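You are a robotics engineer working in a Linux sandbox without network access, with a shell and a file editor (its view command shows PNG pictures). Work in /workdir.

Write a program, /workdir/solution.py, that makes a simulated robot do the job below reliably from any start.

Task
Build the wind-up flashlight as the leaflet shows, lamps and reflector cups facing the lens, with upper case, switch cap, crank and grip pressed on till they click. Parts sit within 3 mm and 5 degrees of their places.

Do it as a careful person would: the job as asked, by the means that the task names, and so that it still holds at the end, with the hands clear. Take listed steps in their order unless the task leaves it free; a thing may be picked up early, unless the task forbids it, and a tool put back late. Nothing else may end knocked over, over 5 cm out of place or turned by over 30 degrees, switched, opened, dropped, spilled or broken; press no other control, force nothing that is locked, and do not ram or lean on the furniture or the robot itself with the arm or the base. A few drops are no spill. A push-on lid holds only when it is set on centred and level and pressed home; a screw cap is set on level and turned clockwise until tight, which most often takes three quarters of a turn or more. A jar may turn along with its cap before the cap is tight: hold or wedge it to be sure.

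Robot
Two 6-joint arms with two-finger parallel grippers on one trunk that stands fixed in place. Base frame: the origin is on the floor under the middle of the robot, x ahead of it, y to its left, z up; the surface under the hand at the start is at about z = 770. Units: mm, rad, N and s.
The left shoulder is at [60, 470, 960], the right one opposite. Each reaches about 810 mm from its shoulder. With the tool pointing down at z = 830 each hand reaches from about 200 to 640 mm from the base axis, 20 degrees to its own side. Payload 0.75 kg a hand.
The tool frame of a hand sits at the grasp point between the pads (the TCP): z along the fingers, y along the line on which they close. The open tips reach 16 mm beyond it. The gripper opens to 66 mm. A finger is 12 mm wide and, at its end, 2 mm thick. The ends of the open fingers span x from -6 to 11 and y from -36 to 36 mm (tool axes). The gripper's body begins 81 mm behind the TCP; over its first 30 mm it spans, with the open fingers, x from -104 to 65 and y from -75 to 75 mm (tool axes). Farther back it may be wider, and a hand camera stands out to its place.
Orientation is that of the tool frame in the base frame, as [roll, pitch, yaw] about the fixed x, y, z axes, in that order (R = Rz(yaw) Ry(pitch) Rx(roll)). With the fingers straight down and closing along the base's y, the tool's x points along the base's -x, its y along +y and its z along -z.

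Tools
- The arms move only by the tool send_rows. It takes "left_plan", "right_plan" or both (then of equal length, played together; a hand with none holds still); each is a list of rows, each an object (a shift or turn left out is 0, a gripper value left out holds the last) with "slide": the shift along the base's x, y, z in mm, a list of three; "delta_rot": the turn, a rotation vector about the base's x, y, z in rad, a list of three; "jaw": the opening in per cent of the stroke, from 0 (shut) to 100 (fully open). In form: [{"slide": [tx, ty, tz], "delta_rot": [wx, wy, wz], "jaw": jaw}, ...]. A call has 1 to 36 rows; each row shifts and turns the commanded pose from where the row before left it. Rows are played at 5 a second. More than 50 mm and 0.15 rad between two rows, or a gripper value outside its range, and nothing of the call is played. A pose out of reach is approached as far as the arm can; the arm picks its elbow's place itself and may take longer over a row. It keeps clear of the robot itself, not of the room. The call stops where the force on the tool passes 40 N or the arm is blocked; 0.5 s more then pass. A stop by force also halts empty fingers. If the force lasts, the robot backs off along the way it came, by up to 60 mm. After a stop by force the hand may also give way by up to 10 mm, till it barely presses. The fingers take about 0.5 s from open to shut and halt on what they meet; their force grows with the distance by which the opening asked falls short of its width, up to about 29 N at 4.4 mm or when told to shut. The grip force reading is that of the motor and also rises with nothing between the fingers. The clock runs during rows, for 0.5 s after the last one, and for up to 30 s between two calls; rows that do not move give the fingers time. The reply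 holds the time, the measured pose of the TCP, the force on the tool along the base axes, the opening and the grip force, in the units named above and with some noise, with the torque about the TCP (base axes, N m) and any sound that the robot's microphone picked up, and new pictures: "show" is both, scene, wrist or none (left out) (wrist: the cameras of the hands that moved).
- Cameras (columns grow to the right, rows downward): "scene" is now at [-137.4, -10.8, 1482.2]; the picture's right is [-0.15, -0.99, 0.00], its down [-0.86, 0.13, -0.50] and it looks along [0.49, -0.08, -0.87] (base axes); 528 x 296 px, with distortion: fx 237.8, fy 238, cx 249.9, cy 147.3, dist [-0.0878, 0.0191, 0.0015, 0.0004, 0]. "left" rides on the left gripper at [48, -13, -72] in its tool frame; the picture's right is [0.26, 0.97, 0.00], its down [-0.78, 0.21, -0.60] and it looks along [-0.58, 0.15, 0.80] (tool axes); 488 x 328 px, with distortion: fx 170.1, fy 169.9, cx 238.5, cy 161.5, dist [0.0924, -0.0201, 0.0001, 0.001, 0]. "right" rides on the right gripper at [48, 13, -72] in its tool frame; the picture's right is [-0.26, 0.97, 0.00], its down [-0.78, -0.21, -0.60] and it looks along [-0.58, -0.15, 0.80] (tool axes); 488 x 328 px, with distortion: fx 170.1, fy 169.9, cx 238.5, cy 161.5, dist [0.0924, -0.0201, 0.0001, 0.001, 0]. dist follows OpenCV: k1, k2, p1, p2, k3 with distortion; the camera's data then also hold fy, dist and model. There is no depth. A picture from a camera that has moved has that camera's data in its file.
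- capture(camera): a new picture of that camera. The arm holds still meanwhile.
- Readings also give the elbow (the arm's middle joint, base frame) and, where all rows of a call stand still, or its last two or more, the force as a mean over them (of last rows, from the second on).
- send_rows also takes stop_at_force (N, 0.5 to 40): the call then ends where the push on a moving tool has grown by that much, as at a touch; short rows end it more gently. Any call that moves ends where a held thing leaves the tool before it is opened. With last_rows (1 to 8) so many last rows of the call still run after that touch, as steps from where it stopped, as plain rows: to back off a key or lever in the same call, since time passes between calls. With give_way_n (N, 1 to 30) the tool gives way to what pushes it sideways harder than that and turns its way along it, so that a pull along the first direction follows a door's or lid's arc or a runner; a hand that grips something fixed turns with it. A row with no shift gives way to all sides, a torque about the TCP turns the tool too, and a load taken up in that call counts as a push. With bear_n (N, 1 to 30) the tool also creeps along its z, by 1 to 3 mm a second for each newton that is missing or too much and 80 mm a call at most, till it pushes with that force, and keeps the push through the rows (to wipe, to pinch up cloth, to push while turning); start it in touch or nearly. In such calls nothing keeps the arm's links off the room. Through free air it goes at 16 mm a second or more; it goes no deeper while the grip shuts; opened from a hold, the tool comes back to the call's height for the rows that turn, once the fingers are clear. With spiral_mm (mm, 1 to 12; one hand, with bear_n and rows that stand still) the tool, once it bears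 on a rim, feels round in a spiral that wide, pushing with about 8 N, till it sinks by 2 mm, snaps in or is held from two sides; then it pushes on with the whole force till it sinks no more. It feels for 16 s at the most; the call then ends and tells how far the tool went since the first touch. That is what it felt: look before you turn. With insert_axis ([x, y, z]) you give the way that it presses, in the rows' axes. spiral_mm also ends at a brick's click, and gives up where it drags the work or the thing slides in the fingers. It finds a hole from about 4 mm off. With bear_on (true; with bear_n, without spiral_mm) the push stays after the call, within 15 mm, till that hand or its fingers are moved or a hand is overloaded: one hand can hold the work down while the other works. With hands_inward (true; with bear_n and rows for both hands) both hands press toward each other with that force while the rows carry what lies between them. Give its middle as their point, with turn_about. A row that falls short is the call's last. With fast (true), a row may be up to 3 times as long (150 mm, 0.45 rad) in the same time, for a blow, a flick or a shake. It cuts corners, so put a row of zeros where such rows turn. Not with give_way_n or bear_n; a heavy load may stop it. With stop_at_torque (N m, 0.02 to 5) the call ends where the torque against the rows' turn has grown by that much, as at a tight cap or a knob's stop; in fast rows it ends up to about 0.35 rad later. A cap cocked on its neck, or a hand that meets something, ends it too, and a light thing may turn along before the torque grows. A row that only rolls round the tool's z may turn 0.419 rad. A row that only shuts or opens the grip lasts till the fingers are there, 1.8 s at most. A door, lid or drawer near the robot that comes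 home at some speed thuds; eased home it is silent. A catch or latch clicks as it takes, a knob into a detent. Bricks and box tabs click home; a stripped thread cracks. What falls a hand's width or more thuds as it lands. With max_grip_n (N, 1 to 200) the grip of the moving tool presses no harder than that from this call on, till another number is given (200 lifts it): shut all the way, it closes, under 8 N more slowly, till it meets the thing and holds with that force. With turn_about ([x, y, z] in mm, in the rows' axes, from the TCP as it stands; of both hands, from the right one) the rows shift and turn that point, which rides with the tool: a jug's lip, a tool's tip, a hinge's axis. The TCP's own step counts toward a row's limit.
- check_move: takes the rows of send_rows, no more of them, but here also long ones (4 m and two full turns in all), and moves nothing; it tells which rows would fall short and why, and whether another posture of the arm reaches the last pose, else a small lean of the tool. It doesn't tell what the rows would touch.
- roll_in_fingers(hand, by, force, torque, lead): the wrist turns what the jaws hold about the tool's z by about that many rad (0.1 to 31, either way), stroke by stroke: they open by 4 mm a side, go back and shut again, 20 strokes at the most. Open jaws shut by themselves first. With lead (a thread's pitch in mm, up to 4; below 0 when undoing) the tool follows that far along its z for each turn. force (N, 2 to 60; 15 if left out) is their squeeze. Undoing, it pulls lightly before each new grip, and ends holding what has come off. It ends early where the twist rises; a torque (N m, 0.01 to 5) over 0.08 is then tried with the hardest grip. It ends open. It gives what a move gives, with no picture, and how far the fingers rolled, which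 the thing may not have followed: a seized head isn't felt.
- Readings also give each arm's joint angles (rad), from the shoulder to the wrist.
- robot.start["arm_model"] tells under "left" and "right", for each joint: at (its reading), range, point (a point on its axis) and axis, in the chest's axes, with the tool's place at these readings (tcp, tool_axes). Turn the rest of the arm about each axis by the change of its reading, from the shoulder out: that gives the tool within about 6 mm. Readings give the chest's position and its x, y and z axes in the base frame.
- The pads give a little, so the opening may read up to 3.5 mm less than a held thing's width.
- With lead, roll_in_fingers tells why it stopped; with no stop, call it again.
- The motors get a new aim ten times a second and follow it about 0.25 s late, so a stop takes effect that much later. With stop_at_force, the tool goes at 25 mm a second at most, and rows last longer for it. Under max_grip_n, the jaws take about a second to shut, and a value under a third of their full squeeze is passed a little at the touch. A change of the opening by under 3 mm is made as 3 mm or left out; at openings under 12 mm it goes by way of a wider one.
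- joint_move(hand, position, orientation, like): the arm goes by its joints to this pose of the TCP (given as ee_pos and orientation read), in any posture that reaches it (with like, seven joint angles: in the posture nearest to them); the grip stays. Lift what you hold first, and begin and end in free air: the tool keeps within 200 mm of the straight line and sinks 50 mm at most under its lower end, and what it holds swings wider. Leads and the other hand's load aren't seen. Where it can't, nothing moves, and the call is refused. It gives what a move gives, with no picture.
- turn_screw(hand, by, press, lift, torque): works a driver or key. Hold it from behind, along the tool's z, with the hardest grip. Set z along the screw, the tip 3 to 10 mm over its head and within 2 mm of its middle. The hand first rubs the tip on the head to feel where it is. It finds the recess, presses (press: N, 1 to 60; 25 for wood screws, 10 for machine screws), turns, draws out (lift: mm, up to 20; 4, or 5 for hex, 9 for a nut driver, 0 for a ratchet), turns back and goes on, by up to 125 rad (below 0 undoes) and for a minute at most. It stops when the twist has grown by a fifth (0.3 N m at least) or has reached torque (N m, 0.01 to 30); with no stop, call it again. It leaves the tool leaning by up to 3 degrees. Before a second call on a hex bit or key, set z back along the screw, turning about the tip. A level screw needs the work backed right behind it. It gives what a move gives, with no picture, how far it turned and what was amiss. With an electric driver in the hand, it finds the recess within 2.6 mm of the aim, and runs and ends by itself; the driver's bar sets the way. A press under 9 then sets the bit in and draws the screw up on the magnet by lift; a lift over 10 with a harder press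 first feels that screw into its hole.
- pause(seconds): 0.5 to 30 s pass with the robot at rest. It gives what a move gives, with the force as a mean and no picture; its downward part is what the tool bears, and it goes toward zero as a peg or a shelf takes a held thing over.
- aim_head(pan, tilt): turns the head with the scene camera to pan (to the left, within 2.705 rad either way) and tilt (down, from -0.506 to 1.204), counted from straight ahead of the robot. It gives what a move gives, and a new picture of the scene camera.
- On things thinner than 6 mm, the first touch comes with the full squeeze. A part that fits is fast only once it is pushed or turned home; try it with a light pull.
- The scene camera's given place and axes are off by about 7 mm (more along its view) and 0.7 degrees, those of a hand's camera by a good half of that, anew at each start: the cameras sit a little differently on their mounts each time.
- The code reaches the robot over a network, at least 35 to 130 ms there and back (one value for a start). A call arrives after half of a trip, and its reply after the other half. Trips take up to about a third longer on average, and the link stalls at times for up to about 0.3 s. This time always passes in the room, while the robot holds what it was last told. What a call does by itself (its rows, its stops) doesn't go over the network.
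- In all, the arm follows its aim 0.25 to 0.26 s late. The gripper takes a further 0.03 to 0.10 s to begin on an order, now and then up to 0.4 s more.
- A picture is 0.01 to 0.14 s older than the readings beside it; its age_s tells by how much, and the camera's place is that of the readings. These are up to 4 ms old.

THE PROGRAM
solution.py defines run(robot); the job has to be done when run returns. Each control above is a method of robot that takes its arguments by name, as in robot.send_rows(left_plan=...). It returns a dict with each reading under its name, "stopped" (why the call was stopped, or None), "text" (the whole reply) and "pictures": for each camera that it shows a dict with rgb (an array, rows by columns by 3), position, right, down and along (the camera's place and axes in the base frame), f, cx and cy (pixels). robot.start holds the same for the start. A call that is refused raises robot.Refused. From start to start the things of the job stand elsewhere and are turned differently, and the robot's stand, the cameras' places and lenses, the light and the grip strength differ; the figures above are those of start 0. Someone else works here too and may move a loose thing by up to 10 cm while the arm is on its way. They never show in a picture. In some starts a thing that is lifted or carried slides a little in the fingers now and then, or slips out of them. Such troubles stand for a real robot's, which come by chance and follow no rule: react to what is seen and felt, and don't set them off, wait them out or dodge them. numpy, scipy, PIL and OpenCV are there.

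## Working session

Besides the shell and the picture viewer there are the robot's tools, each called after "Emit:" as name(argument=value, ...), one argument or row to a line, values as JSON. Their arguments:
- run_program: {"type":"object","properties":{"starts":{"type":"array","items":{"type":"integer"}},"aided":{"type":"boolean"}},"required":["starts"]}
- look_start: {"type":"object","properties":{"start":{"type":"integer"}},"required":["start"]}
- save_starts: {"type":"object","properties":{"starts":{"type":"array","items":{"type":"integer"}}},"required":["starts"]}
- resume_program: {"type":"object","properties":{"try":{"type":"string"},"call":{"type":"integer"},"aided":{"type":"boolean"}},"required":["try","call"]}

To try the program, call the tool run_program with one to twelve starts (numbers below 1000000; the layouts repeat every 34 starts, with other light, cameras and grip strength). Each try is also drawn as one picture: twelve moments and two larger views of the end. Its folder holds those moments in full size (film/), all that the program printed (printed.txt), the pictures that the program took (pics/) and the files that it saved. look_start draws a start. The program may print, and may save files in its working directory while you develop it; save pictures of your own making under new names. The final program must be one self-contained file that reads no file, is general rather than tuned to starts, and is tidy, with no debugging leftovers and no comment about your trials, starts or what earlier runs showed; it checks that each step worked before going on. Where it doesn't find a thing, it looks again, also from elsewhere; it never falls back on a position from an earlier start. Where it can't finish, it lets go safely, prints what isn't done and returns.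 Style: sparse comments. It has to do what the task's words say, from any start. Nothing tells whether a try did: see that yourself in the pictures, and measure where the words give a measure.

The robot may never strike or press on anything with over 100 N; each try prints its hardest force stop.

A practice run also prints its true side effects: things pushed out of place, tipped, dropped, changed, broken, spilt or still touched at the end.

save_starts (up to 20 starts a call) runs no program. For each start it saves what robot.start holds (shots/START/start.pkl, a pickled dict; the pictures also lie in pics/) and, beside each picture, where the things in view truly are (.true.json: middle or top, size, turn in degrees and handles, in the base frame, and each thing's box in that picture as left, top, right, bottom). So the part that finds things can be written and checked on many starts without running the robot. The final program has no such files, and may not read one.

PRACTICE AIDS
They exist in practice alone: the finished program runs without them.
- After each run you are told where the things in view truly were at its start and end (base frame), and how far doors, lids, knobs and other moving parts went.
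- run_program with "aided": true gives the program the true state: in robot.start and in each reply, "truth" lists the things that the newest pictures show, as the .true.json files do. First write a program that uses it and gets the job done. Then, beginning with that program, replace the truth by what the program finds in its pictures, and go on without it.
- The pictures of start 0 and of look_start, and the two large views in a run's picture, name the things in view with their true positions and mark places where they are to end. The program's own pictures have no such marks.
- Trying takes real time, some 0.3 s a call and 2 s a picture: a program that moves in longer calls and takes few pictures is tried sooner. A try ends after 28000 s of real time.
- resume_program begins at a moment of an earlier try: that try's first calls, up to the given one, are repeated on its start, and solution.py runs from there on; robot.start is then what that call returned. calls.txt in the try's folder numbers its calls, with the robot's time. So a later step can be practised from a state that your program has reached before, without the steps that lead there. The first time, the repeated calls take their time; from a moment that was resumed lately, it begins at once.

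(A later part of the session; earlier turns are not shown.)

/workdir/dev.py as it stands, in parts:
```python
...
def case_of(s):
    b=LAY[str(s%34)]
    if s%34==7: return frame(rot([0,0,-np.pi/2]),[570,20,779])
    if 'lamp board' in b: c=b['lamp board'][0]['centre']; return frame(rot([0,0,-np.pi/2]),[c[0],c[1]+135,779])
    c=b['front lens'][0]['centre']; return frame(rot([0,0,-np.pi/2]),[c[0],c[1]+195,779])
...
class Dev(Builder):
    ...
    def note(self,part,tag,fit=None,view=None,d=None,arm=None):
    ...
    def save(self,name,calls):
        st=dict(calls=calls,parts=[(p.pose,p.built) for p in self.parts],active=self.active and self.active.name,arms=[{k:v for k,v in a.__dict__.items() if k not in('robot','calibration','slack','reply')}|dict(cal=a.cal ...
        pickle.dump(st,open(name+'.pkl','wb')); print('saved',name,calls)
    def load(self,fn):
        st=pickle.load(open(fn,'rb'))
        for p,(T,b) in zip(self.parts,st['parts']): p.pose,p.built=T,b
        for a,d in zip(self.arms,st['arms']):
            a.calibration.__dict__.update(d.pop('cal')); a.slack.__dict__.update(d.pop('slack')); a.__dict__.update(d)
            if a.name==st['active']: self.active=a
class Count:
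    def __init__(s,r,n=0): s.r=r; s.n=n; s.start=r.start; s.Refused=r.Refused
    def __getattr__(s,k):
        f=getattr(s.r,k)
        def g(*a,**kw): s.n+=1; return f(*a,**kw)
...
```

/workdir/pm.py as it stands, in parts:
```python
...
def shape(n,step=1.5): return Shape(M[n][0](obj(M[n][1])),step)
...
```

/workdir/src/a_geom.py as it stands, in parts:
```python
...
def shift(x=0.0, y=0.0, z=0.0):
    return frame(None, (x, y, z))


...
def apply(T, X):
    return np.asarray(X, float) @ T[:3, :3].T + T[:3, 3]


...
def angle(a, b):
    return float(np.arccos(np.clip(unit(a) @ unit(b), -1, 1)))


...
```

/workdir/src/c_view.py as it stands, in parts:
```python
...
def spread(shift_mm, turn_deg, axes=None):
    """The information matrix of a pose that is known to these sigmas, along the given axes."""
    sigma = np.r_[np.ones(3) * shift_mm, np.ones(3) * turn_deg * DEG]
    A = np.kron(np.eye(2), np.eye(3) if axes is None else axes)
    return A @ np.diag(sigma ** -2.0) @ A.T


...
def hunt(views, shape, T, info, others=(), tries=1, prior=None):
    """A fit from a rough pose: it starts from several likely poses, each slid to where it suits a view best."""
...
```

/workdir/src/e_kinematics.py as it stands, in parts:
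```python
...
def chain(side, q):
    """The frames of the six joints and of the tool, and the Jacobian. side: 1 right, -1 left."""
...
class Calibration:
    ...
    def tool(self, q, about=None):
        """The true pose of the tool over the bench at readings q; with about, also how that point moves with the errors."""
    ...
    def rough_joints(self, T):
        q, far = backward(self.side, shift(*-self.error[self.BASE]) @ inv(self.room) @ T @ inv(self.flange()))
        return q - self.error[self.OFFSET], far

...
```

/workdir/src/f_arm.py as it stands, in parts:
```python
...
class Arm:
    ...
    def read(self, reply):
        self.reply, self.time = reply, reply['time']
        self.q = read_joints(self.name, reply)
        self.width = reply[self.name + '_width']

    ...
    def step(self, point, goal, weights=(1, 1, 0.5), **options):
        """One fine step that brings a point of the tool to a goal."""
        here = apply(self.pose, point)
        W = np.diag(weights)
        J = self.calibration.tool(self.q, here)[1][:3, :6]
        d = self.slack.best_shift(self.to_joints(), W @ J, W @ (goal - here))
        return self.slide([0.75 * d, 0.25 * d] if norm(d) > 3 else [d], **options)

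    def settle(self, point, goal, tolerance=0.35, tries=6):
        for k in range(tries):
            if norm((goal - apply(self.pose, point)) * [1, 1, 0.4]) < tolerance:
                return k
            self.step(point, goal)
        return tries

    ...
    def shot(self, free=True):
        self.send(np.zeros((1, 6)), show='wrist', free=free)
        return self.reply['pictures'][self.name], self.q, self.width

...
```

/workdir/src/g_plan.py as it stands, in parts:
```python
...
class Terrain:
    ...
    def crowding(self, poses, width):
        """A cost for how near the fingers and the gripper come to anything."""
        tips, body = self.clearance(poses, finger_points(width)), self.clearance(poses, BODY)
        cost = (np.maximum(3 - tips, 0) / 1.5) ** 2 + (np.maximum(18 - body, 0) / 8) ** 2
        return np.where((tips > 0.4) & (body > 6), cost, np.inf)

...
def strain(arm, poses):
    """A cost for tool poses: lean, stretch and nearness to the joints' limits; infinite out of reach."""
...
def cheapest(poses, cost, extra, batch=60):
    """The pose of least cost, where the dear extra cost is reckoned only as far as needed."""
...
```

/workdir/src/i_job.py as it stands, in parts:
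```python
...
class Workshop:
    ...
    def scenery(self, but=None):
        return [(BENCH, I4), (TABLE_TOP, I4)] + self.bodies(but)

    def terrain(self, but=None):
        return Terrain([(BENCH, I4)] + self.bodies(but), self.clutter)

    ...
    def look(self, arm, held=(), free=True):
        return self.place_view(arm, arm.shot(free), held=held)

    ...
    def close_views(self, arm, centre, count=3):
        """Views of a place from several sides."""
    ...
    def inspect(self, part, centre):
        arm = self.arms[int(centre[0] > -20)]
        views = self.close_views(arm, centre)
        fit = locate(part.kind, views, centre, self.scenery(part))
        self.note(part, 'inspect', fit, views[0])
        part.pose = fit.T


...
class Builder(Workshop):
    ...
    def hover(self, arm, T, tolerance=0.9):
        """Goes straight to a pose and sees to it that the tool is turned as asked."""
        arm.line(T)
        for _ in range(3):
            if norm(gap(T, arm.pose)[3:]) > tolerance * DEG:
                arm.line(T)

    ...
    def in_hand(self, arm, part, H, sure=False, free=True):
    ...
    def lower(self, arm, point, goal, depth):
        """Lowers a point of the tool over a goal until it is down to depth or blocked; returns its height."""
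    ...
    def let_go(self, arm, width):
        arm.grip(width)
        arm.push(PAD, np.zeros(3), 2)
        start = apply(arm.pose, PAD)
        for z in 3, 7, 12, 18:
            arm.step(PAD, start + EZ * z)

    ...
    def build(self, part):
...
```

```bash
cd /workdir; ls start0 start0/pics runs/019_start0 runs/019_start0/film; python -c "
import json
d=json.load(open('layouts.json'))['0']
for k,v in d.items(): print(k,v)
"; ls shots | head -50; grep -n "upper case" runs/019_start0/printed.txt | head; sed -n '/upper case/,$p' runs/019_start0/printed.txt | cut -c1-260
```

```text
runs/019_start0:
calls.txt
film
film.png
ov0.png
ov1.png
ov2.png
pics
printed.txt
s0.pkl
s1.pkl
s10.pkl
s11.pkl
s12.pkl
s2.pkl
s3.pkl
s4.pkl
s5.pkl
s6.pkl
s7.pkl
s8.pkl
s9.pkl
solution.py

runs/019_start0/film:
00_0s.png
01_33s.png
02_84s.png
03_130s.png
04_214s.png
05_302s.png
06_465s.png
07_635s.png
08_786s.png
09_919s.png
10_1143s.png
11_1285s.png

start0:
pics

start0/pics:
000_left.json
000_left.png
000_right.json
000_right.png
000_scene.json
000_scene.png
dynamo [{'name': 'dynamo', 'centre': [303.0, 185.0, 791.0], 'size': [24.0, 24.0, 24.0], 'yaw': 111.0, 'tilt': 0, 'foot_top_z': [779.0, 803.0]}]
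storage cell [{'name': 'storage cell', 'centre': [359.0, 199.0, 789.0], 'size': [15.0, 15.0, 21.0], 'yaw': 135.0, 'tilt': 0, 'foot_top_z': [779.0, 800.0], 'box': [188, 3, 200, 18]}, {'name': 'storage cell', 'centre': [383.0, 251.0, 789.0], 'size': [15.0, 15.0, 21.0], 'yaw': -106.0, 'tilt': 0, 'foot_top_z': [779.0, 800.0], 'box': [220, 35, 230, 49]}]
small gear [{'name': 'small gear', 'centre': [444.0, 388.0, 779.0], 'size': [31.0, 29.0, 18.0], 'yaw': -43.0, 'tilt': 0, 'foot_top_z': [770.0, 788.0], 'box': [275, 87, 291, 104]}]
middle gear [{'name': 'middle gear', 'centre': [345.0, 366.0, 781.0], 'size': [35.0, 33.0, 14.0], 'yaw': 5.0, 'tilt': 16, 'foot_top_z': [770.0, 793.0], 'box': [285, 19, 307, 48]}]
drive gear [{'name': 'drive gear', 'centre': [274.0, 279.0, 792.0], 'size': [39.0, 37.0, 26.0], 'yaw': -115.0, 'tilt': 0, 'foot_top_z': [779.0, 804.0]}]
lamp board [{'name': 'lamp board', 'centre': [420.0, -65.0, 794.0], 'size': [3.0, 48.0, 31.0], 'yaw': -90.0, 'tilt': 0, 'foot_top_z': [779.0, 810.0], 'box': [-20, -12, 12, 19]}]
triple reflector [{'name': 'triple reflector', 'centre': [496.0, -178.0, 776.0], 'size': [12.0, 48.0, 31.0], 'yaw': 14.0, 'tilt': 90, 'foot_top_z': [770.0, 782.0]}]
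front lens [{'name': 'front lens', 'centre': [420.0, -125.0, 794.0], 'size': [3.0, 48.0, 31.0], 'yaw': -90.0, 'tilt': 0, 'foot_top_z': [779.0, 810.0]}]
upper case [{'name': 'upper case', 'centre': [310.0, 70.0, 792.0], 'size': [150.0, 56.0, 26.0], 'yaw': -90.0, 'tilt': 0, 'foot_top_z': [779.0, 804.0]}]
switch cap [{'name': 'switch cap', 'centre': [267.0, -205.0, 783.0], 'size': [14.0, 14.0, 9.0], 'yaw': -155.0, 'tilt': 0, 'foot_top_z': [779.0, 788.0]}]
winding crank [{'name': 'winding crank', 'centre': [259.0, -77.0, 786.0], 'size': [67.0, 18.0, 22.0], 'yaw': 79.0, 'tilt': 90, 'foot_top_z': [775.0, 798.0]}]
crank grip [{'name': 'crank grip', 'centre': [323.0, -48.0, 786.0], 'size': [15.0, 15.0, 18.0], 'yaw': 54.0, 'tilt': 90, 'foot_top_z': [779.0, 794.0]}]
dead battery [{'name': 'dead battery', 'centre': [298.0, 480.0, 798.0], 'size': [44.0, 10.0, 10.0], 'yaw': 147.0, 'tilt': 90, 'foot_top_z': [776.0, 820.0], 'box': [358, 39, 378, 53]}]
new white battery [{'name': 'new white battery', 'centre': [262.0, 480.0, 798.0], 'size': [44.0, 10.0, 10.0], 'yaw': 147.0, 'tilt': 90, 'foot_top_z': [776.0, 820.0], 'box': [377, 4, 403, 18]}]
flashlight leaflet [{'name': 'flashlight leaflet', 'centre': [602.0, 180.0, 903.0], 'size': [420.0, 193.0, 265.0], 'yaw': -91.0, 'tilt': 0, 'foot_top_z': [770.0, 1035.0], 'box': [3, 91, 259, 310]}]
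assembly board [{'name': 'assembly board', 'centre': [360.0, 70.0, 779.0], 'size': [560.0, 220.0, 18.0], 'yaw': -90.0, 'tilt': 0, 'foot_top_z': [770.0, 788.0], 'box': [-20, -11, 302, 103]}]
lower case [{'name': 'lower case', 'centre': [420.0, 70.0, 796.0], 'size': [150.0, 56.0, 34.0], 'yaw': -90.0, 'tilt': 0, 'foot_top_z': [779.0, 813.0], 'box': [34, -12, 161, 67]}]
flat battery box [{'name': 'flat battery box', 'centre': [558.0, -135.0, 791.0], 'size': [95.0, 75.0, 42.0], 'yaw': -81.0, 'tilt': 0, 'foot_top_z': [770.0, 812.0], 'box': [-20, 56, 40, 106]}]
0
1
10
11
12
13
14
15
16
17
18
19
2
20
21
22
23
24
25
26
27
28
29
3
30
31
32
33
34
35
36
37
4
5
6
68
69
7
8
9
139:upper case left cost 0.0 w 56 lean 0/0 True
upper case left cost 0.0 w 56 lean 0/0 True
   before 0.61 -0.0,-0.3,-0.0,0.2,0.2,0.1
   near 0.58 -0.1,0.1,-0.1,0.1,-0.0,0.0
   grasp miss 0.0,0.4,-0.5,-0.4,-0.2,-0.1
   shut w55.0 F-0,1,7 
   in hand 0.35 -0.1,0.1,-0.1,-0.2,-0.0,-0.1
   in hand 0.41 -0.0,0.0,-0.0,-0.1,-0.0,-0.0
   turn 1.8,-0.2,21.9,0.3,-0.4,0.1
   lower -0.1,-0.4,16.2 0.3,0.1,15.2 0.5,0.3,14.9 0.5,0.7,14.9
   spiral 2.0,2.0,1.3 w55.0 F3,-4,4 the left tool went since the first touch: [0.7, -1.3, -13.1] | stopped in row 2 (left hand): it sank and bears again, or is held from two sides; the commanded pose is now th
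   push 4 2.0,2.0,1.3 w55.0 F5,-6,6 
   push 8 2.0,2.0,1.3 w55.0 F2,-2,8 
   push 14 2.0,2.0,1.1 w55.0 F6,-4,15 
   push 20 1.8,2.0,1.1 w55.0 F5,-5,16 
   push 26 1.5,1.8,1.0 w54.9 F8,-8,23 
   relaxed 2.4,2.5,2.6 w54.9 F4,-4,-2 
   seated 0.15 1.5,0.1,1.2,0.4,0.5,-0.1
saved s10 562
   inspect 0.35
crank right cost 10.4 w 4.0 lean 37/54 False
   before 0.28 -0.0,0.1,-0.0,0.2,-0.0,0.0
   near 0.31 -0.1,0.1,0.1,0.2,0.1,-0.1
   grasp miss -0.3,-0.1,0.8,-0.5,-0.7,-0.2
   shut w4.5 F-3,-3,2 
   in hand 0.38 -0.2,-0.1,0.7,0.2,-1.6,0.1
   lower 0.3,-0.3,12.1 1.3,0.6,10.6 0.7,0.7,10.4 0.2,0.8,10.0 0.0,0.8,10.0 -0.1,0.8,10.0
   inspect 0.39
crank left cost 0.2 w 17.6 lean 8/0 True
   before 0.47 -0.0,-0.4,-0.1,-0.0,-0.2,-0.6
   near 0.37 -0.2,-0.0,0.2,0.1,0.1,-0.1
   grasp miss 0.0,-0.7,-1.2,0.8,0.4,-0.1
   shut w17.1 F0,-2,-0 
   in hand 0.32 0.3,-0.4,0.1,-0.1,-1.6,-1.7
   in hand 0.28 0.0,-0.0,0.0,-0.0,-0.1,-0.1
   turn 0.1,-0.6,19.9,0.3,-0.1,-0.2
   lower 0.9,0.7,14.4 0.2,0.6,12.6 0.7,0.1,11.2 0.2,-0.0,9.3 0.1,-0.3,7.4 0.0,0.3,6.4 0.1,0.6,6.1 0.2,0.6,5.8 0.4,0.7,5.8
   push 4 0.3,0.4,6.0 w17.0 F1,1,10 
   push 8 0.2,0.2,5.5 w17.0 F-2,4,14 
   push 14 0.3,0.5,5.2 w17.0 F4,-3,23 heard: snap
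   push 20 0.4,0.3,4.0 w17.1 F4,-3,26 
   push 26 -0.5,-0.1,-2.5 w17.0 F4,-3,26 
   relaxed -0.3,-0.5,-2.5 w17.0 F-4,5,-0 
   seated 0.38 -0.4,0.3,3.7,0.3,-3.8,0.3
saved s11 658
   inspect 0.06
switch cap right cost 0.9 w 14 lean 15/15 True
   before 0.03 -0.0,0.0,0.0,0.0,0.0,0.0
   near 0.03 -0.0,-0.0,0.0,0.0,-0.0,-0.0
   grasp miss -0.0,-0.0,0.8,1.1,-0.2,0.2
   shut w0.0 F-2,-3,0 
   in hand 0.03 0.0,0.0,0.0,-0.0,-0.0,0.0
   in hand 0.04 -0.0,-0.0,-0.0,0.0,-0.0,-0.0
   turn 1.3,0.1,8.8,-0.5,0.0,-0.1
   lower 0.4,-0.0,6.1 0.1,0.2,4.5 -0.2,0.5,4.4 -0.9,0.7,4.3
   spiral -9.0,-4.2,-1.3 w0.0 F2,2,9 the right tool went since the first touch: [-5.0, 8.1, -5.4]
   push 4 -9.2,-4.0,-1.7 w0.0 F-8,-14,20 heard: snap
   push 8 -9.3,-3.5,-1.9 w0.0 F-10,-16,24 
   push 14 -9.2,-3.6,-2.0 w0.0 F-8,-14,28 
   push 20 -9.0,-3.8,-2.1 w0.0 F-6,-12,31 
   push 26 -8.1,-4.6,-2.1 w0.0 F-7,-13,37 
   relaxed -11.1,-2.8,-1.2 w0.0 F-6,-10,7 
   seated 0.02 -0.0,0.0,0.3,-0.0,-0.0,-0.0
saved s12 706
   inspect 0.32
grip right cost 4.0 w 14.6 lean 38/53 True
   before 0.28 -0.1,0.0,-0.0,0.0,-0.0,-0.1
   near 0.22 -0.0,-0.1,0.0,0.0,-0.0,-0.1
   grasp miss 0.1,-0.6,1.2,0.6,-0.5,-0.4
   shut w13.8 F8,4,4 
   in hand 0.23 -0.1,-0.0,-0.1,0.0,-0.2,-0.0
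   in hand 0.25 -0.0,-0.0,-0.0,0.0,-0.1,-0.0
   turn 3.5,2.3,14.6,0.2,-0.3,-0.4
   lower -0.3,0.1,9.8 -0.6,-0.5,8.4 -0.4,-0.7,7.1 -0.3,-0.6,5.3 0.8,-0.7,1.2 1.0,-0.4,-2.1
   push 4 3.6,-4.3,-12.8 w13.8 F2,6,9 
   push 8 4.7,-6.1,-13.3 w13.8 F4,5,16 
   push 14 5.9,-8.0,-13.5 w13.9 F5,2,27 
   push 20 6.4,-10.6,-15.6 w14.1 F8,6,32 
   push 26 7.2,-11.1,-12.5 w13.9 F-1,-2,1 stops so far: 1, the hardest at 47 N | stopped in row 3 (right hand): the force on the tool passed its limit at 47 N (the readings are from after the
   relaxed 4.8,-9.2,-8.2 w13.9 F-1,-1,-2 stops so far: 1, the hardest at 47 N
   seated 0.06 0.1,0.0,-0.7,0.0,0.2,-0.0
end 763 60.823141564
```

View /workdir/runs/019_start0/film.png

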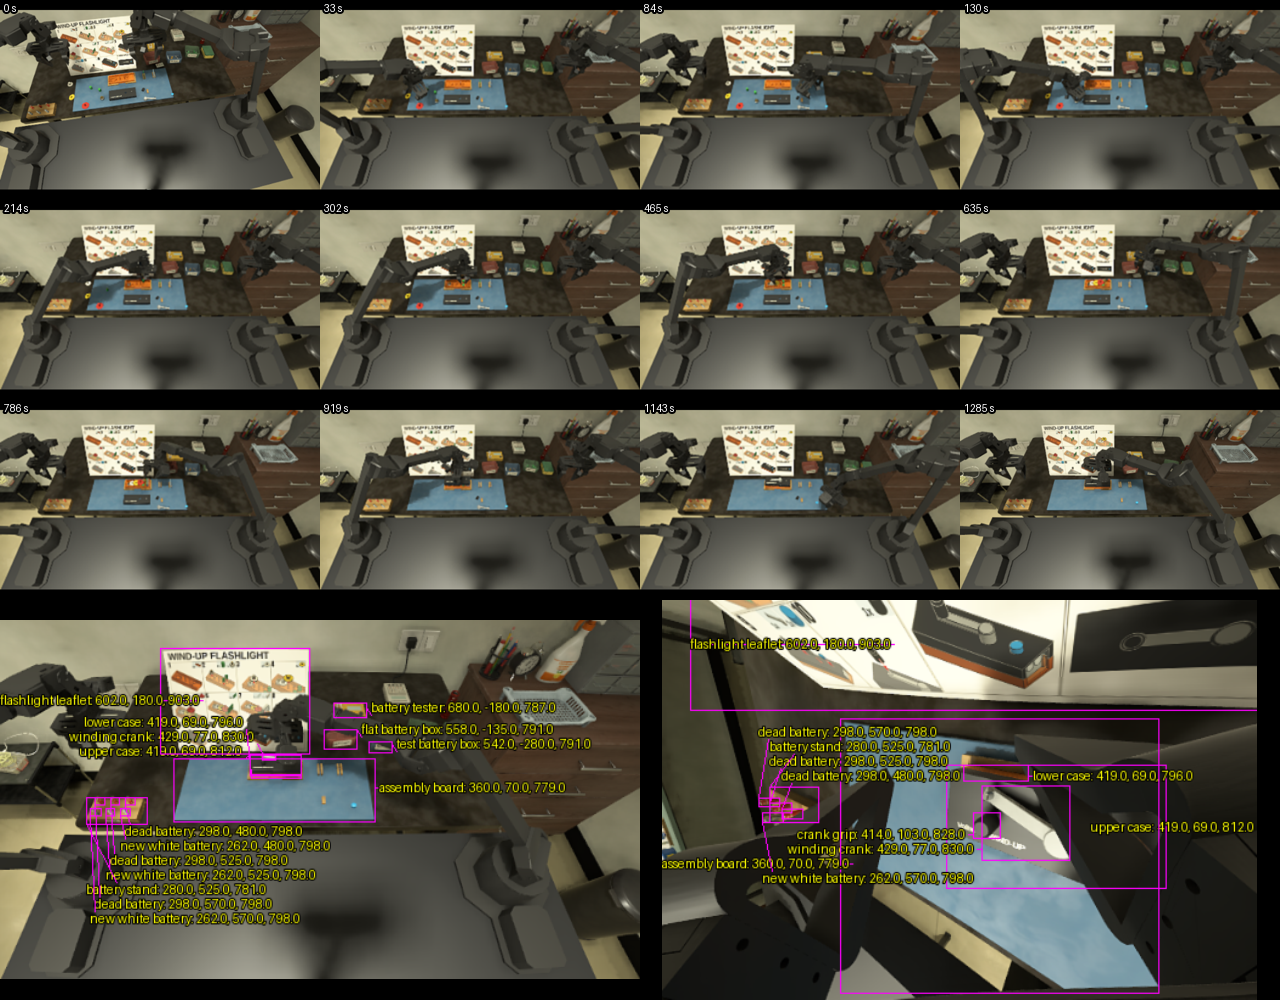

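View /workdir/start0/pics/000_scene.png

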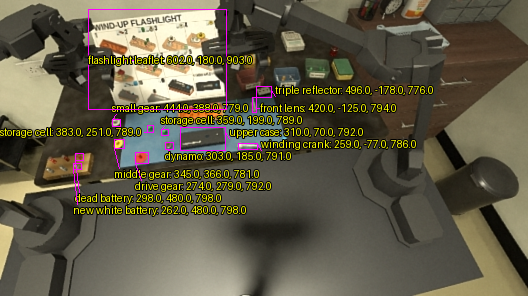

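```bash
cd /workdir; cat > solution.py <<'EOF'
import sys; sys.path.insert(0,'/workdir')
from dev import *
import traceback
LOG=[]
def wrench(arm): return np.r_[arm.reply[arm.name+'_contact_force'],np.array(arm.reply[arm.name+'_moment'])*1e3]
def felt_lead(arm): return -chain(arm.side,arm.q)[1].T@wrench(arm)/arm.STIFFNESS
_send=Arm.send
def send(s,steps,ordered=np.zeros(6),jaw=None,free=True,**o):
    _send(s,steps,ordered,jaw,free,**o)
    LOG.append(dict(arm=s.name,q=s.q,lead=s.slack.lead.mean(1),sd=s.slack.lead.std(1),w=wrench(s),free=free,steps=np.array(steps),ordered=ordered,t=s.time,text=s.reply['text'],o=o))
Arm.send=send
def tr(arm,names=('upper case','winding crank','switch cap','crank grip','lower case','drive gear')):
    for t in arm.reply.get('truth',[]):
        if t['name'] in names: print('      T',t['name'],apply(inv(case_of(0)),t['centre']),'yaw',t['yaw']+90,'tilt',t['tilt'],np.array(t['foot_top_z'])-779)
def load(arm,point,force,rows=3):
    J=arm.calibration.tool(arm.q,apply(arm.pose,point))[1][:3,:6]
    lead=J.T@force/arm.STIFFNESS; lead+=np.clip(3*lead,-arm.slack.BAND,arm.slack.BAND)
    now=arm.slack.lead.mean(1); now[1:3]=felt_lead(arm)[1:3]; arm.slack.lead[:]=now[:,None]
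    arm.aim(arm.q+np.r_[np.linspace(now,lead,rows+1),[lead]*2],free=False)
class X(Dev):
    def press(s,arm,part,top,forces):
        s.use(arm); ter=s.terrain()
        T=LOOKOUTS.copy(); T[:,:3,3]=top+EZ*8-T[:,:3,:3]@PAD
        T,c=cheapest(T,strain(arm,T)+.2*np.abs(arm.calibration.rough_joints(T)[0]-arm.q).max(1),lambda T:ter.crowding(T,0))
        print('press lean',angle(T[:3,2],-EZ)/DEG,c)
        s.go(arm,shift(z=15)@T,0,ter); s.look(arm); s.hover(arm,T); s.look(arm)
        tips=np.array([[-4.4,0,16],[5.3,0,16]]); w=np.exp(-apply(T,tips)[:,2]/0.7+apply(T,tips)[:,2].min()/.7); point=w@tips/w.sum()
        arm.settle(point,top+EZ*3); s.lower(arm,point,top,-8)
        for f in forces:
            load(arm,point,-EZ*f); s.note(part,'press %d'%f,None,None,apply(arm.pose,point)-top,arm)
            if 'snap' in arm.reply['text'] or arm.reply['stopped']: break
        load(arm,point,np.zeros(3)); s.note(part,'relaxed',None,None,apply(arm.pose,point)-top,arm)
        st=apply(arm.pose,PAD)
        for z in 3,8,15: arm.step(PAD,st+EZ*z)
    def check(s,arm,part):
        views=s.close_views(arm,part.centre,3); tr(arm)
        fit=hunt(views,part.kind.shape,part.pose,spread([1,1,3],3),s.scenery(part),4)
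        s.note(part,'seated',fit,views[0],gap(fit.T,part.seat)); return fit.T
    def insert(s,arm,part,H,T,width):
        kind=part.kind; tip=apply(inv(T),part.seat[:3,3])
        s.go(arm,shift(z=kind.entry+18)@T@inv(H),None,s.terrain(),apply(H,kind.shape.points[::5]))
        H=s.in_hand(arm,part,H); s.hover(arm,shift(z=kind.entry+6)@T@inv(H),0.6); H=s.in_hand(arm,part,H,True)
        point,goal=apply(H,tip),part.seat[:3,3]
        arm.settle(point,goal+EZ*(kind.entry+2.2),0.3,8)
        h=s.lower(arm,point,goal,0); s.note(part,'stalled',None,None,apply(arm.pose,point)-goal,arm)
        arm.shot(False); tr(arm)
        if h>kind.entry-3:
            arm.send(np.zeros((2,6)),free=False,bear_n=4,spiral_mm=3,insert_axis=[0,0,-1])
            s.note(part,'spiral',None,None,apply(arm.pose,point)-goal,arm); print(arm.reply['stopped'])
            arm.shot(False); tr(arm)
        load(arm,point,-EZ*3); s.note(part,'push 3',None,None,apply(arm.pose,point)-goal,arm)
        load(arm,point,np.zeros(3)); s.note(part,'relaxed',None,None,apply(arm.pose,point)-goal,arm)
        s.let_go(arm,min(width+SEAT_PLAY+0.5,66)); part.pose=T
        part.pose=s.check(arm,part)
        top={'upper case':(0,0,19.2),'crank':(0,0,14.4),'switch cap':(0,0,9),'grip':(0,0,18)}[part.name]
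        s.press(arm,part,apply(part.pose,top),(4,8,12,16,20,24,28))
        part.pose=s.check(arm,part)
def run(robot):
    robot=Count(robot,513); ws=X(robot); ws.load('/workdir/runs/019_start0/s9.pkl')
    try:
      for k in 9,10:
        p=ws.parts[k]; ws.inspect(p,p.centre); ws.build(p); ws.save('s%d'%(k+1),robot.n)
    except Exception: traceback.print_exc(file=sys.stdout)
    pickle.dump(LOG,open('log.pkl','wb'))
EOF
```

```text
(no output)
```

Emit:
resume_program(
  try="019_start0",
  call=513,
  aided=true,
)

```text
start 0: the program crashed; ended at 861 s after 0 calls; force stops 0; side effects: none; picture: runs/020_start0/film.png
truly, at the start (base frame, mm): dynamo middle [303.0, 185.0, 791.0], turned 111.0 degrees; storage cell middle [359.0, 199.0, 789.0], turned 135.0 degrees; storage cell middle [383.0, 251.0, 789.0], turned -106.0 degrees; small gear middle [444.0, 388.0, 779.0], turned -43.0 degrees; middle gear middle [345.0, 366.0, 781.0], turned 5.0 degrees; drive gear middle [274.0, 279.0, 792.0], turned -115.0 degrees; lamp board middle [420.0, -65.0, 794.0], turned -90.0 degrees; triple reflector middle [496.0, -178.0, 776.0], turned 14.0 degrees; front lens middle [420.0, -125.0, 794.0], turned -90.0 degrees; upper case middle [310.0, 70.0, 792.0], turned -90.0 degrees; switch cap middle [267.0, -205.0, 783.0], turned -155.0 degrees; winding crank middle [259.0, -77.0, 786.0], turned 79.0 degrees; crank grip middle [323.0, -48.0, 786.0], turned 54.0 degrees; dead battery middle [298.0, 480.0, 798.0], turned 147.0 degrees; new white battery middle [262.0, 480.0, 798.0], turned 147.0 degrees; flashlight leaflet middle [602.0, 180.0, 903.0], turned -91.0 degrees
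truly, at the end (base frame, mm): dynamo middle [421.0, 123.0, 795.0], turned 116.0 degrees; storage cell middle [436.0, 37.0, 793.0], turned 170.0 degrees; storage cell middle [405.0, 36.0, 793.0], turned -71.0 degrees; small gear middle [421.0, 103.0, 805.0], turned -71.0 degrees; middle gear middle [420.0, 79.0, 808.0], turned -123.0 degrees; drive gear middle [421.0, 53.0, 818.0], turned -126.0 degrees; lamp board middle [420.0, 20.0, 798.0], turned -90.0 degrees; triple reflector middle [420.0, 10.0, 798.0], turned -90.0 degrees; front lens middle [421.0, 0.0, 798.0], turned -90.0 degrees; upper case middle [310.0, 70.0, 792.0], turned -90.0 degrees; winding crank middle [259.0, -77.0, 786.0], turned 79.0 degrees; lower case middle [420.0, 71.0, 796.0], turned -90.0 degrees; assembly board middle [360.0, 70.0, 779.0], turned -90.0 degrees; flat battery box middle [558.0, -135.0, 791.0], turned -81.0 degrees; dead battery middle [298.0, 480.0, 798.0], turned 147.0 degrees; new white battery middle [262.0, 480.0, 798.0], turned 147.0 degrees
Traceback (most recent call last):
  File "solution.py", line 59, in run
    robot=Count(robot,513); ws=X(robot); ws.load('/workdir/runs/019_start0/s9.pkl')
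                               ~^^^^^^^
  File "/workdir/src/i_job.py", line 24, in __init__
    self.arms = [Arm(robot, name) for name in ('left', 'right')]
                 ~~~^^^^^^^^^^^^^
  File "/workdir/src/f_arm.py", line 66, in __init__
    self.mount = inv(forward(self.side, self.q) @ self.calibration.flange()) @ View(robot.start['pictures'][name]).pose
                                                                                    ~~~~~~~~~~~~~~~~~~~~~~~^^^^^^
KeyError: 'left'
```

```bash
cd /workdir; python - <<'EOF'
s=open('dev.py').read()
s=s.replace("def __init__(s,r,n=0): s.r=r; s.n=n; s.start=r.start; s.Refused=r.Refused","""def __init__(s,r,n=0):
        s.r=r; s.n=n; s.start=r.start; s.Refused=r.Refused
        if n: s.start={**r.start,'pictures':pickle.load(open('/workdir/shots/0/start.pkl','rb'))['pictures']}""")
open('dev.py','w').write(s)
EOF
```

```text
(no output)
```

Emit:
resume_program(
  try="019_start0",
  call=513,
  aided=true,
)

```text
start 0: the program ran to its end; ended at 1207 s after 204 calls; force stops 0; side effects: none; picture: runs/021_start0/film.png
truly, at the start (base frame, mm): dynamo middle [303.0, 185.0, 791.0], turned 111.0 degrees; storage cell middle [359.0, 199.0, 789.0], turned 135.0 degrees; storage cell middle [383.0, 251.0, 789.0], turned -106.0 degrees; small gear middle [444.0, 388.0, 779.0], turned -43.0 degrees; middle gear middle [345.0, 366.0, 781.0], turned 5.0 degrees; drive gear middle [274.0, 279.0, 792.0], turned -115.0 degrees; lamp board middle [420.0, -65.0, 794.0], turned -90.0 degrees; triple reflector middle [496.0, -178.0, 776.0], turned 14.0 degrees; front lens middle [420.0, -125.0, 794.0], turned -90.0 degrees; upper case middle [310.0, 70.0, 792.0], turned -90.0 degrees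; switch cap middle [267.0, -205.0, 783.0], turned -155.0 degrees; winding crank middle [259.0, -77.0, 786.0], turned 79.0 degrees; crank grip middle [323.0, -48.0, 786.0], turned 54.0 degrees; dead battery middle [298.0, 480.0, 798.0], turned 147.0 degrees; new white battery middle [262.0, 480.0, 798.0], turned 147.0 degrees; flashlight leaflet middle [602.0, 180.0, 903.0], turned -91.0 degrees
truly, at the end (base frame, mm): upper case middle [420.0, 70.0, 812.0], turned -90.0 degrees; winding crank middle [419.0, 79.0, 830.0], turned -87.0 degrees; crank grip middle [323.0, -46.0, 786.0], turned 58.0 degrees; lower case middle [420.0, 70.0, 796.0], turned -90.0 degrees; assembly board middle [360.0, 70.0, 779.0], turned -90.0 degrees; flashlight leaflet middle [602.0, 180.0, 903.0], turned -91.0 degrees; flat battery box middle [558.0, -135.0, 791.0], turned -81.0 degrees; rechargeable battery middle [561.0, -449.0, 779.0], turned -14.0 degrees; rechargeable battery box middle [575.0, -416.0, 791.0], turned -104.0 degrees; sponge middle [565.0, -530.0, 786.0]; rechargeable battery middle [576.0, -440.0, 779.0], turned 168.0 degrees; battery tester middle [680.0, -180.0, 787.0], turned -90.0 degrees; rechargeable battery middle [578.0, -391.0, 779.0], turned -38.0 degrees; test battery box middle [542.0, -280.0, 791.0], turned -95.0 degrees; tail cap middle [680.0, -535.0, 867.0], turned -90.0 degrees; dead battery middle [298.0, 480.0, 798.0], turned 147.0 degrees
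0. 46.]
      T switch cap [ 275. -154.    4.] yaw -65.0 tilt 0 [0. 9.]
      T winding crank [ 147. -161.    7.] yaw 169.0 tilt 90 [-4. 19.]
      T crank grip [116. -97.   7.] yaw 148.0 tilt 90 [-1. 16.]
      T lower case [ 0.  0. 17.] yaw 0.0 tilt 0 [ 0. 34.]
   seated 0.30 -0.6,-0.2,1.9,0.1,0.3,-0.0
saved s10 601
   inspect 0.33
crank right cost 10.3 w 4.0 lean 37/54 False
   before 0.23 0.0,0.2,-0.0,0.2,-0.0,-0.1
   near 0.23 0.0,-0.0,-0.0,0.2,-0.0,0.0
   grasp miss 0.2,-0.0,0.6,-0.0,-0.3,-0.1
   shut w4.5 F5,2,3 
   in hand 0.33 -0.4,-0.1,0.7,0.2,-1.3,0.1
   lower -0.6,-1.9,13.0 -0.4,-1.1,12.6 -1.5,-1.1,13.2 -1.5,-1.1,12.7 -1.3,-1.2,12.3 -1.2,-1.2,12.2 -1.3,-1.1,12.1
   inspect 0.37
crank left cost 0.2 w 17.6 lean 8/0 True
   before 0.36 -0.4,-0.6,0.1,0.2,0.1,0.1
   near 0.29 -0.1,0.2,0.1,0.0,0.1,-0.6
   grasp miss 0.1,-0.3,0.1,0.6,0.0,0.5
   shut w17.0 F-1,0,2 
   in hand 0.27 0.2,-0.2,0.1,-0.0,-0.7,-0.5
   in hand 0.29 0.1,-0.0,0.0,0.0,-0.1,-0.0
   lower -0.1,-0.1,12.2 1.0,0.5,10.0 -0.4,-0.7,6.3 -0.0,-0.2,5.1 0.5,0.3,5.1 0.8,0.7,5.1
   stalled 0.8,0.7,5.1 w17.0 F-2,3,6 
      T drive gear [19.  1. 39.] yaw -36.0 tilt 2 [26. 53.]
      T upper case [ 0.  0. 33.] yaw 0.0 tilt 0 [20. 46.]
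      T winding crank [-5.  2. 55.] yaw -1.0 tilt 0 [44. 67.]
      T crank grip [116. -97.   7.] yaw 148.0 tilt 90 [-1. 16.]
      T lower case [ 0.  0. 17.] yaw 0.0 tilt 0 [ 0. 34.]
   push 3 1.0,0.9,4.9 w17.0 F-7,8,10 
   relaxed 1.0,0.7,4.9 w17.0 F4,-5,8 
      T drive gear [17.  0. 40.] yaw -35.0 tilt 7 [24. 55.]
      T upper case [ 0.  0. 33.] yaw 0.0 tilt 0 [20. 46.]
      T switch cap [ 275. -154.    4.] yaw -63.0 tilt 0 [0. 9.]
      T winding crank [-9. -3. 51.] yaw 4.0 tilt 12 [33. 69.]
      T crank grip [116. -97.   7.] yaw 148.0 tilt 90 [-1. 16.]
      T lower case [ 0.  0. 17.] yaw 0.0 tilt 0 [ 0. 34.]
   seated 0.31 -1.9,-0.4,5.1,1.9,-6.3,6.1
press lean 0.00011459665254114654 0.2309466990579872
   lower 0.9,0.0,1.1 1.7,0.6,1.4 1.6,0.5,1.3
   press 4 1.8,0.7,1.3 w0.0 F5,-6,7 
   press 8 1.7,0.8,1.3 w0.0 F-2,2,10 
   press 12 2.3,1.4,-0.1 w0.0 F5,-5,20 heard: snap
   relaxed 5.1,3.2,2.2 w0.0 F-2,1,-2 
      T drive gear [17.  0. 40.] yaw -35.0 tilt 7 [24. 56.]
      T upper case [ 0.  0. 33.] yaw 0.0 tilt 0 [20. 46.]
      T winding crank [-9. -1. 51.] yaw 3.0 tilt 7 [36. 67.]
      T crank grip [116. -97.   7.] yaw 148.0 tilt 90 [-1. 16.]
      T lower case [ 0.  0. 17.] yaw 0.0 tilt 0 [ 0. 34.]
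   seated 0.43 -1.7,0.5,3.7,1.2,-7.3,2.8
saved s11 717
```

```bash
cd /workdir; head -42 runs/021_start0/printed.txt | cut -c1-250; cat > t22.py <<'EOF'
from dev import *
L=pickle.load(open('runs/021_start0/log.pkl','rb'))
K=Arm.STIFFNESS
for name,side in ('left',-1),('right',1):
    E=[e for e in L if e['arm']==name and e['free']]
    tau=np.array([-chain(side,e['q'])[1].T@e['w'] for e in E]); lead=np.array([e['lead'] for e in E]); sd=np.array([e['sd'] for e in E])
    for j in range(6):
        A=np.c_[lead[:,j],np.ones(len(E))]; c,*_=np.linalg.lstsq(A,tau[:,j],rcond=None); r=tau[:,j]-A@c
        print(name,j,len(E),'K %.0f off %.0f resid %.0f Nmm  tau sd %.0f lead sd %.1f (own sd %.1f) corr %.2f'%(c[0]/1e3,c[1],r.std(),tau[:,j].std(),lead[:,j].std()*1e3,sd[:,j].mean()*1e3,np.corrcoef(lead[:,j],tau[:,j])[0,1]))
EOF
python t22.py
```

```text
   inspect 0.45
upper case left cost 0.0 w 56 lean 0/0 True
   before 0.60 0.1,-0.4,0.0,0.2,0.2,0.1
   near 0.61 -0.2,0.2,-0.1,0.1,0.1,0.1
   grasp miss -0.3,0.2,-0.6,-0.4,-0.0,-0.1
   shut w55.0 F1,-2,3 
   in hand 0.40 -0.2,0.0,-0.1,-0.1,-0.1,-0.1
   in hand 0.43 -0.0,-0.0,-0.0,-0.0,0.0,-0.0
   lower -0.1,-0.5,15.5 0.0,-0.5,13.3 -0.3,0.0,10.5 -0.3,0.3,9.1 -0.3,0.0,6.7 -0.1,0.2,5.5 -0.9,-0.4,2.9 -0.4,0.0,2.8 -0.1,0.1,2.7
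   stalled -0.1,0.1,2.7 w54.9 F-6,7,4 
      T drive gear [18.  1. 39.] yaw -36.0 tilt 0 [26. 52.]
      T upper case [ 0.  1. 34.] yaw 0.0 tilt 0 [21. 47.]
      T winding crank [ 147. -161.    7.] yaw 169.0 tilt 90 [-4. 19.]
      T crank grip [116. -97.   7.] yaw 148.0 tilt 90 [-1. 16.]
      T lower case [ 0.  0. 17.] yaw 0.0 tilt 0 [ 0. 34.]
   push 3 -0.3,0.1,2.2 w54.9 F-4,4,16 
   relaxed -0.5,-0.5,2.6 w54.9 F-2,3,2 
      T drive gear [18.  1. 39.] yaw -36.0 tilt 0 [26. 52.]
      T upper case [ 0.  0. 34.] yaw 0.0 tilt 0 [21. 47.]
      T switch cap [ 275. -154.    4.] yaw -65.0 tilt 0 [0. 9.]
      T winding crank [ 147. -161.    7.] yaw 169.0 tilt 90 [-4. 19.]
      T crank grip [116. -97.   7.] yaw 148.0 tilt 90 [-1. 16.]
      T lower case [ 0.  0. 17.] yaw 0.0 tilt 0 [ 0. 34.]
   seated 0.30 -0.4,0.0,2.8,-0.0,0.1,-0.2
press lean 0.00011459665254114654 0.11473307483709701
   lower 0.5,-0.1,1.6 0.7,0.2,0.6 0.9,0.5,0.5 0.9,0.6,0.3
   press 4 0.6,0.2,0.5 w0.0 F-2,2,3 
   press 8 0.0,-0.2,0.2 w0.0 F4,-6,18 
   press 12 -0.1,-0.3,0.3 w0.0 F-2,2,14 
   press 16 -0.4,0.0,-0.7 w0.0 F2,-0,24 heard: snap
   relaxed 0.1,-0.2,-0.7 w0.0 F-0,-0,1 
      T drive gear [18.  0. 39.] yaw -36.0 tilt 0 [26. 52.]
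      T upper case [ 0.  0. 33.] yaw 0.0 tilt 0 [20. 46.]
      T switch cap [ 275. -154.    4.] yaw -65.0 tilt 0 [0. 9.]
      T winding crank [ 147. -161.    7.] yaw 169.0 tilt 90 [-4. 19.]
      T crank grip [116. -97.   7.] yaw 148.0 tilt 90 [-1. 16.]
      T lower case [ 0.  0. 17.] yaw 0.0 tilt 0 [ 0. 34.]
   seated 0.30 -0.6,-0.2,1.9,0.1,0.3,-0.0
saved s10 601
   inspect 0.33
crank right cost 10.3 w 4.0 lean 37/54 False
   before 0.23 0.0,0.2,-0.0,0.2,-0.0,-0.1
left 0 103 K 29 off 27 resid 311 Nmm  tau sd 317 lead sd 2.1 (own sd 0.5) corr 0.19
left 1 103 K 0 off -181 resid 966 Nmm  tau sd 966 lead sd 11.3 (own sd 1.5) corr 0.01
left 2 103 K 187 off -305 resid 809 Nmm  tau sd 1803 lead sd 8.6 (own sd 0.8) corr 0.89
left 3 103 K -6 off -17 resid 102 Nmm  tau sd 102 lead sd 1.9 (own sd 0.7) corr -0.12
left 4 103 K -168 off -183 resid 997 Nmm  tau sd 1236 lead sd 4.3 (own sd 0.6) corr -0.59
left 5 103 K 2 off -0 resid 22 Nmm  tau sd 22 lead sd 2.0 (own sd 0.6) corr 0.21
right 0 43 K 62 off -8 resid 446 Nmm  tau sd 492 lead sd 3.3 (own sd 0.5) corr 0.42
right 1 43 K 8 off 23 resid 923 Nmm  tau sd 931 lead sd 14.5 (own sd 1.4) corr 0.13
right 2 43 K 231 off 117 resid 756 Nmm  tau sd 1612 lead sd 6.2 (own sd 1.2) corr 0.88
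right 3 43 K -2 off 8 resid 162 Nmm  tau sd 162 lead sd 2.7 (own sd 0.6) corr -0.04
right 4 43 K -174 off 13 resid 1071 Nmm  tau sd 1173 lead sd 2.8 (own sd 0.4) corr -0.41
right 5 43 K 3 off 5 resid 21 Nmm  tau sd 23 lead sd 2.5 (own sd 0.3) corr 0.35
```

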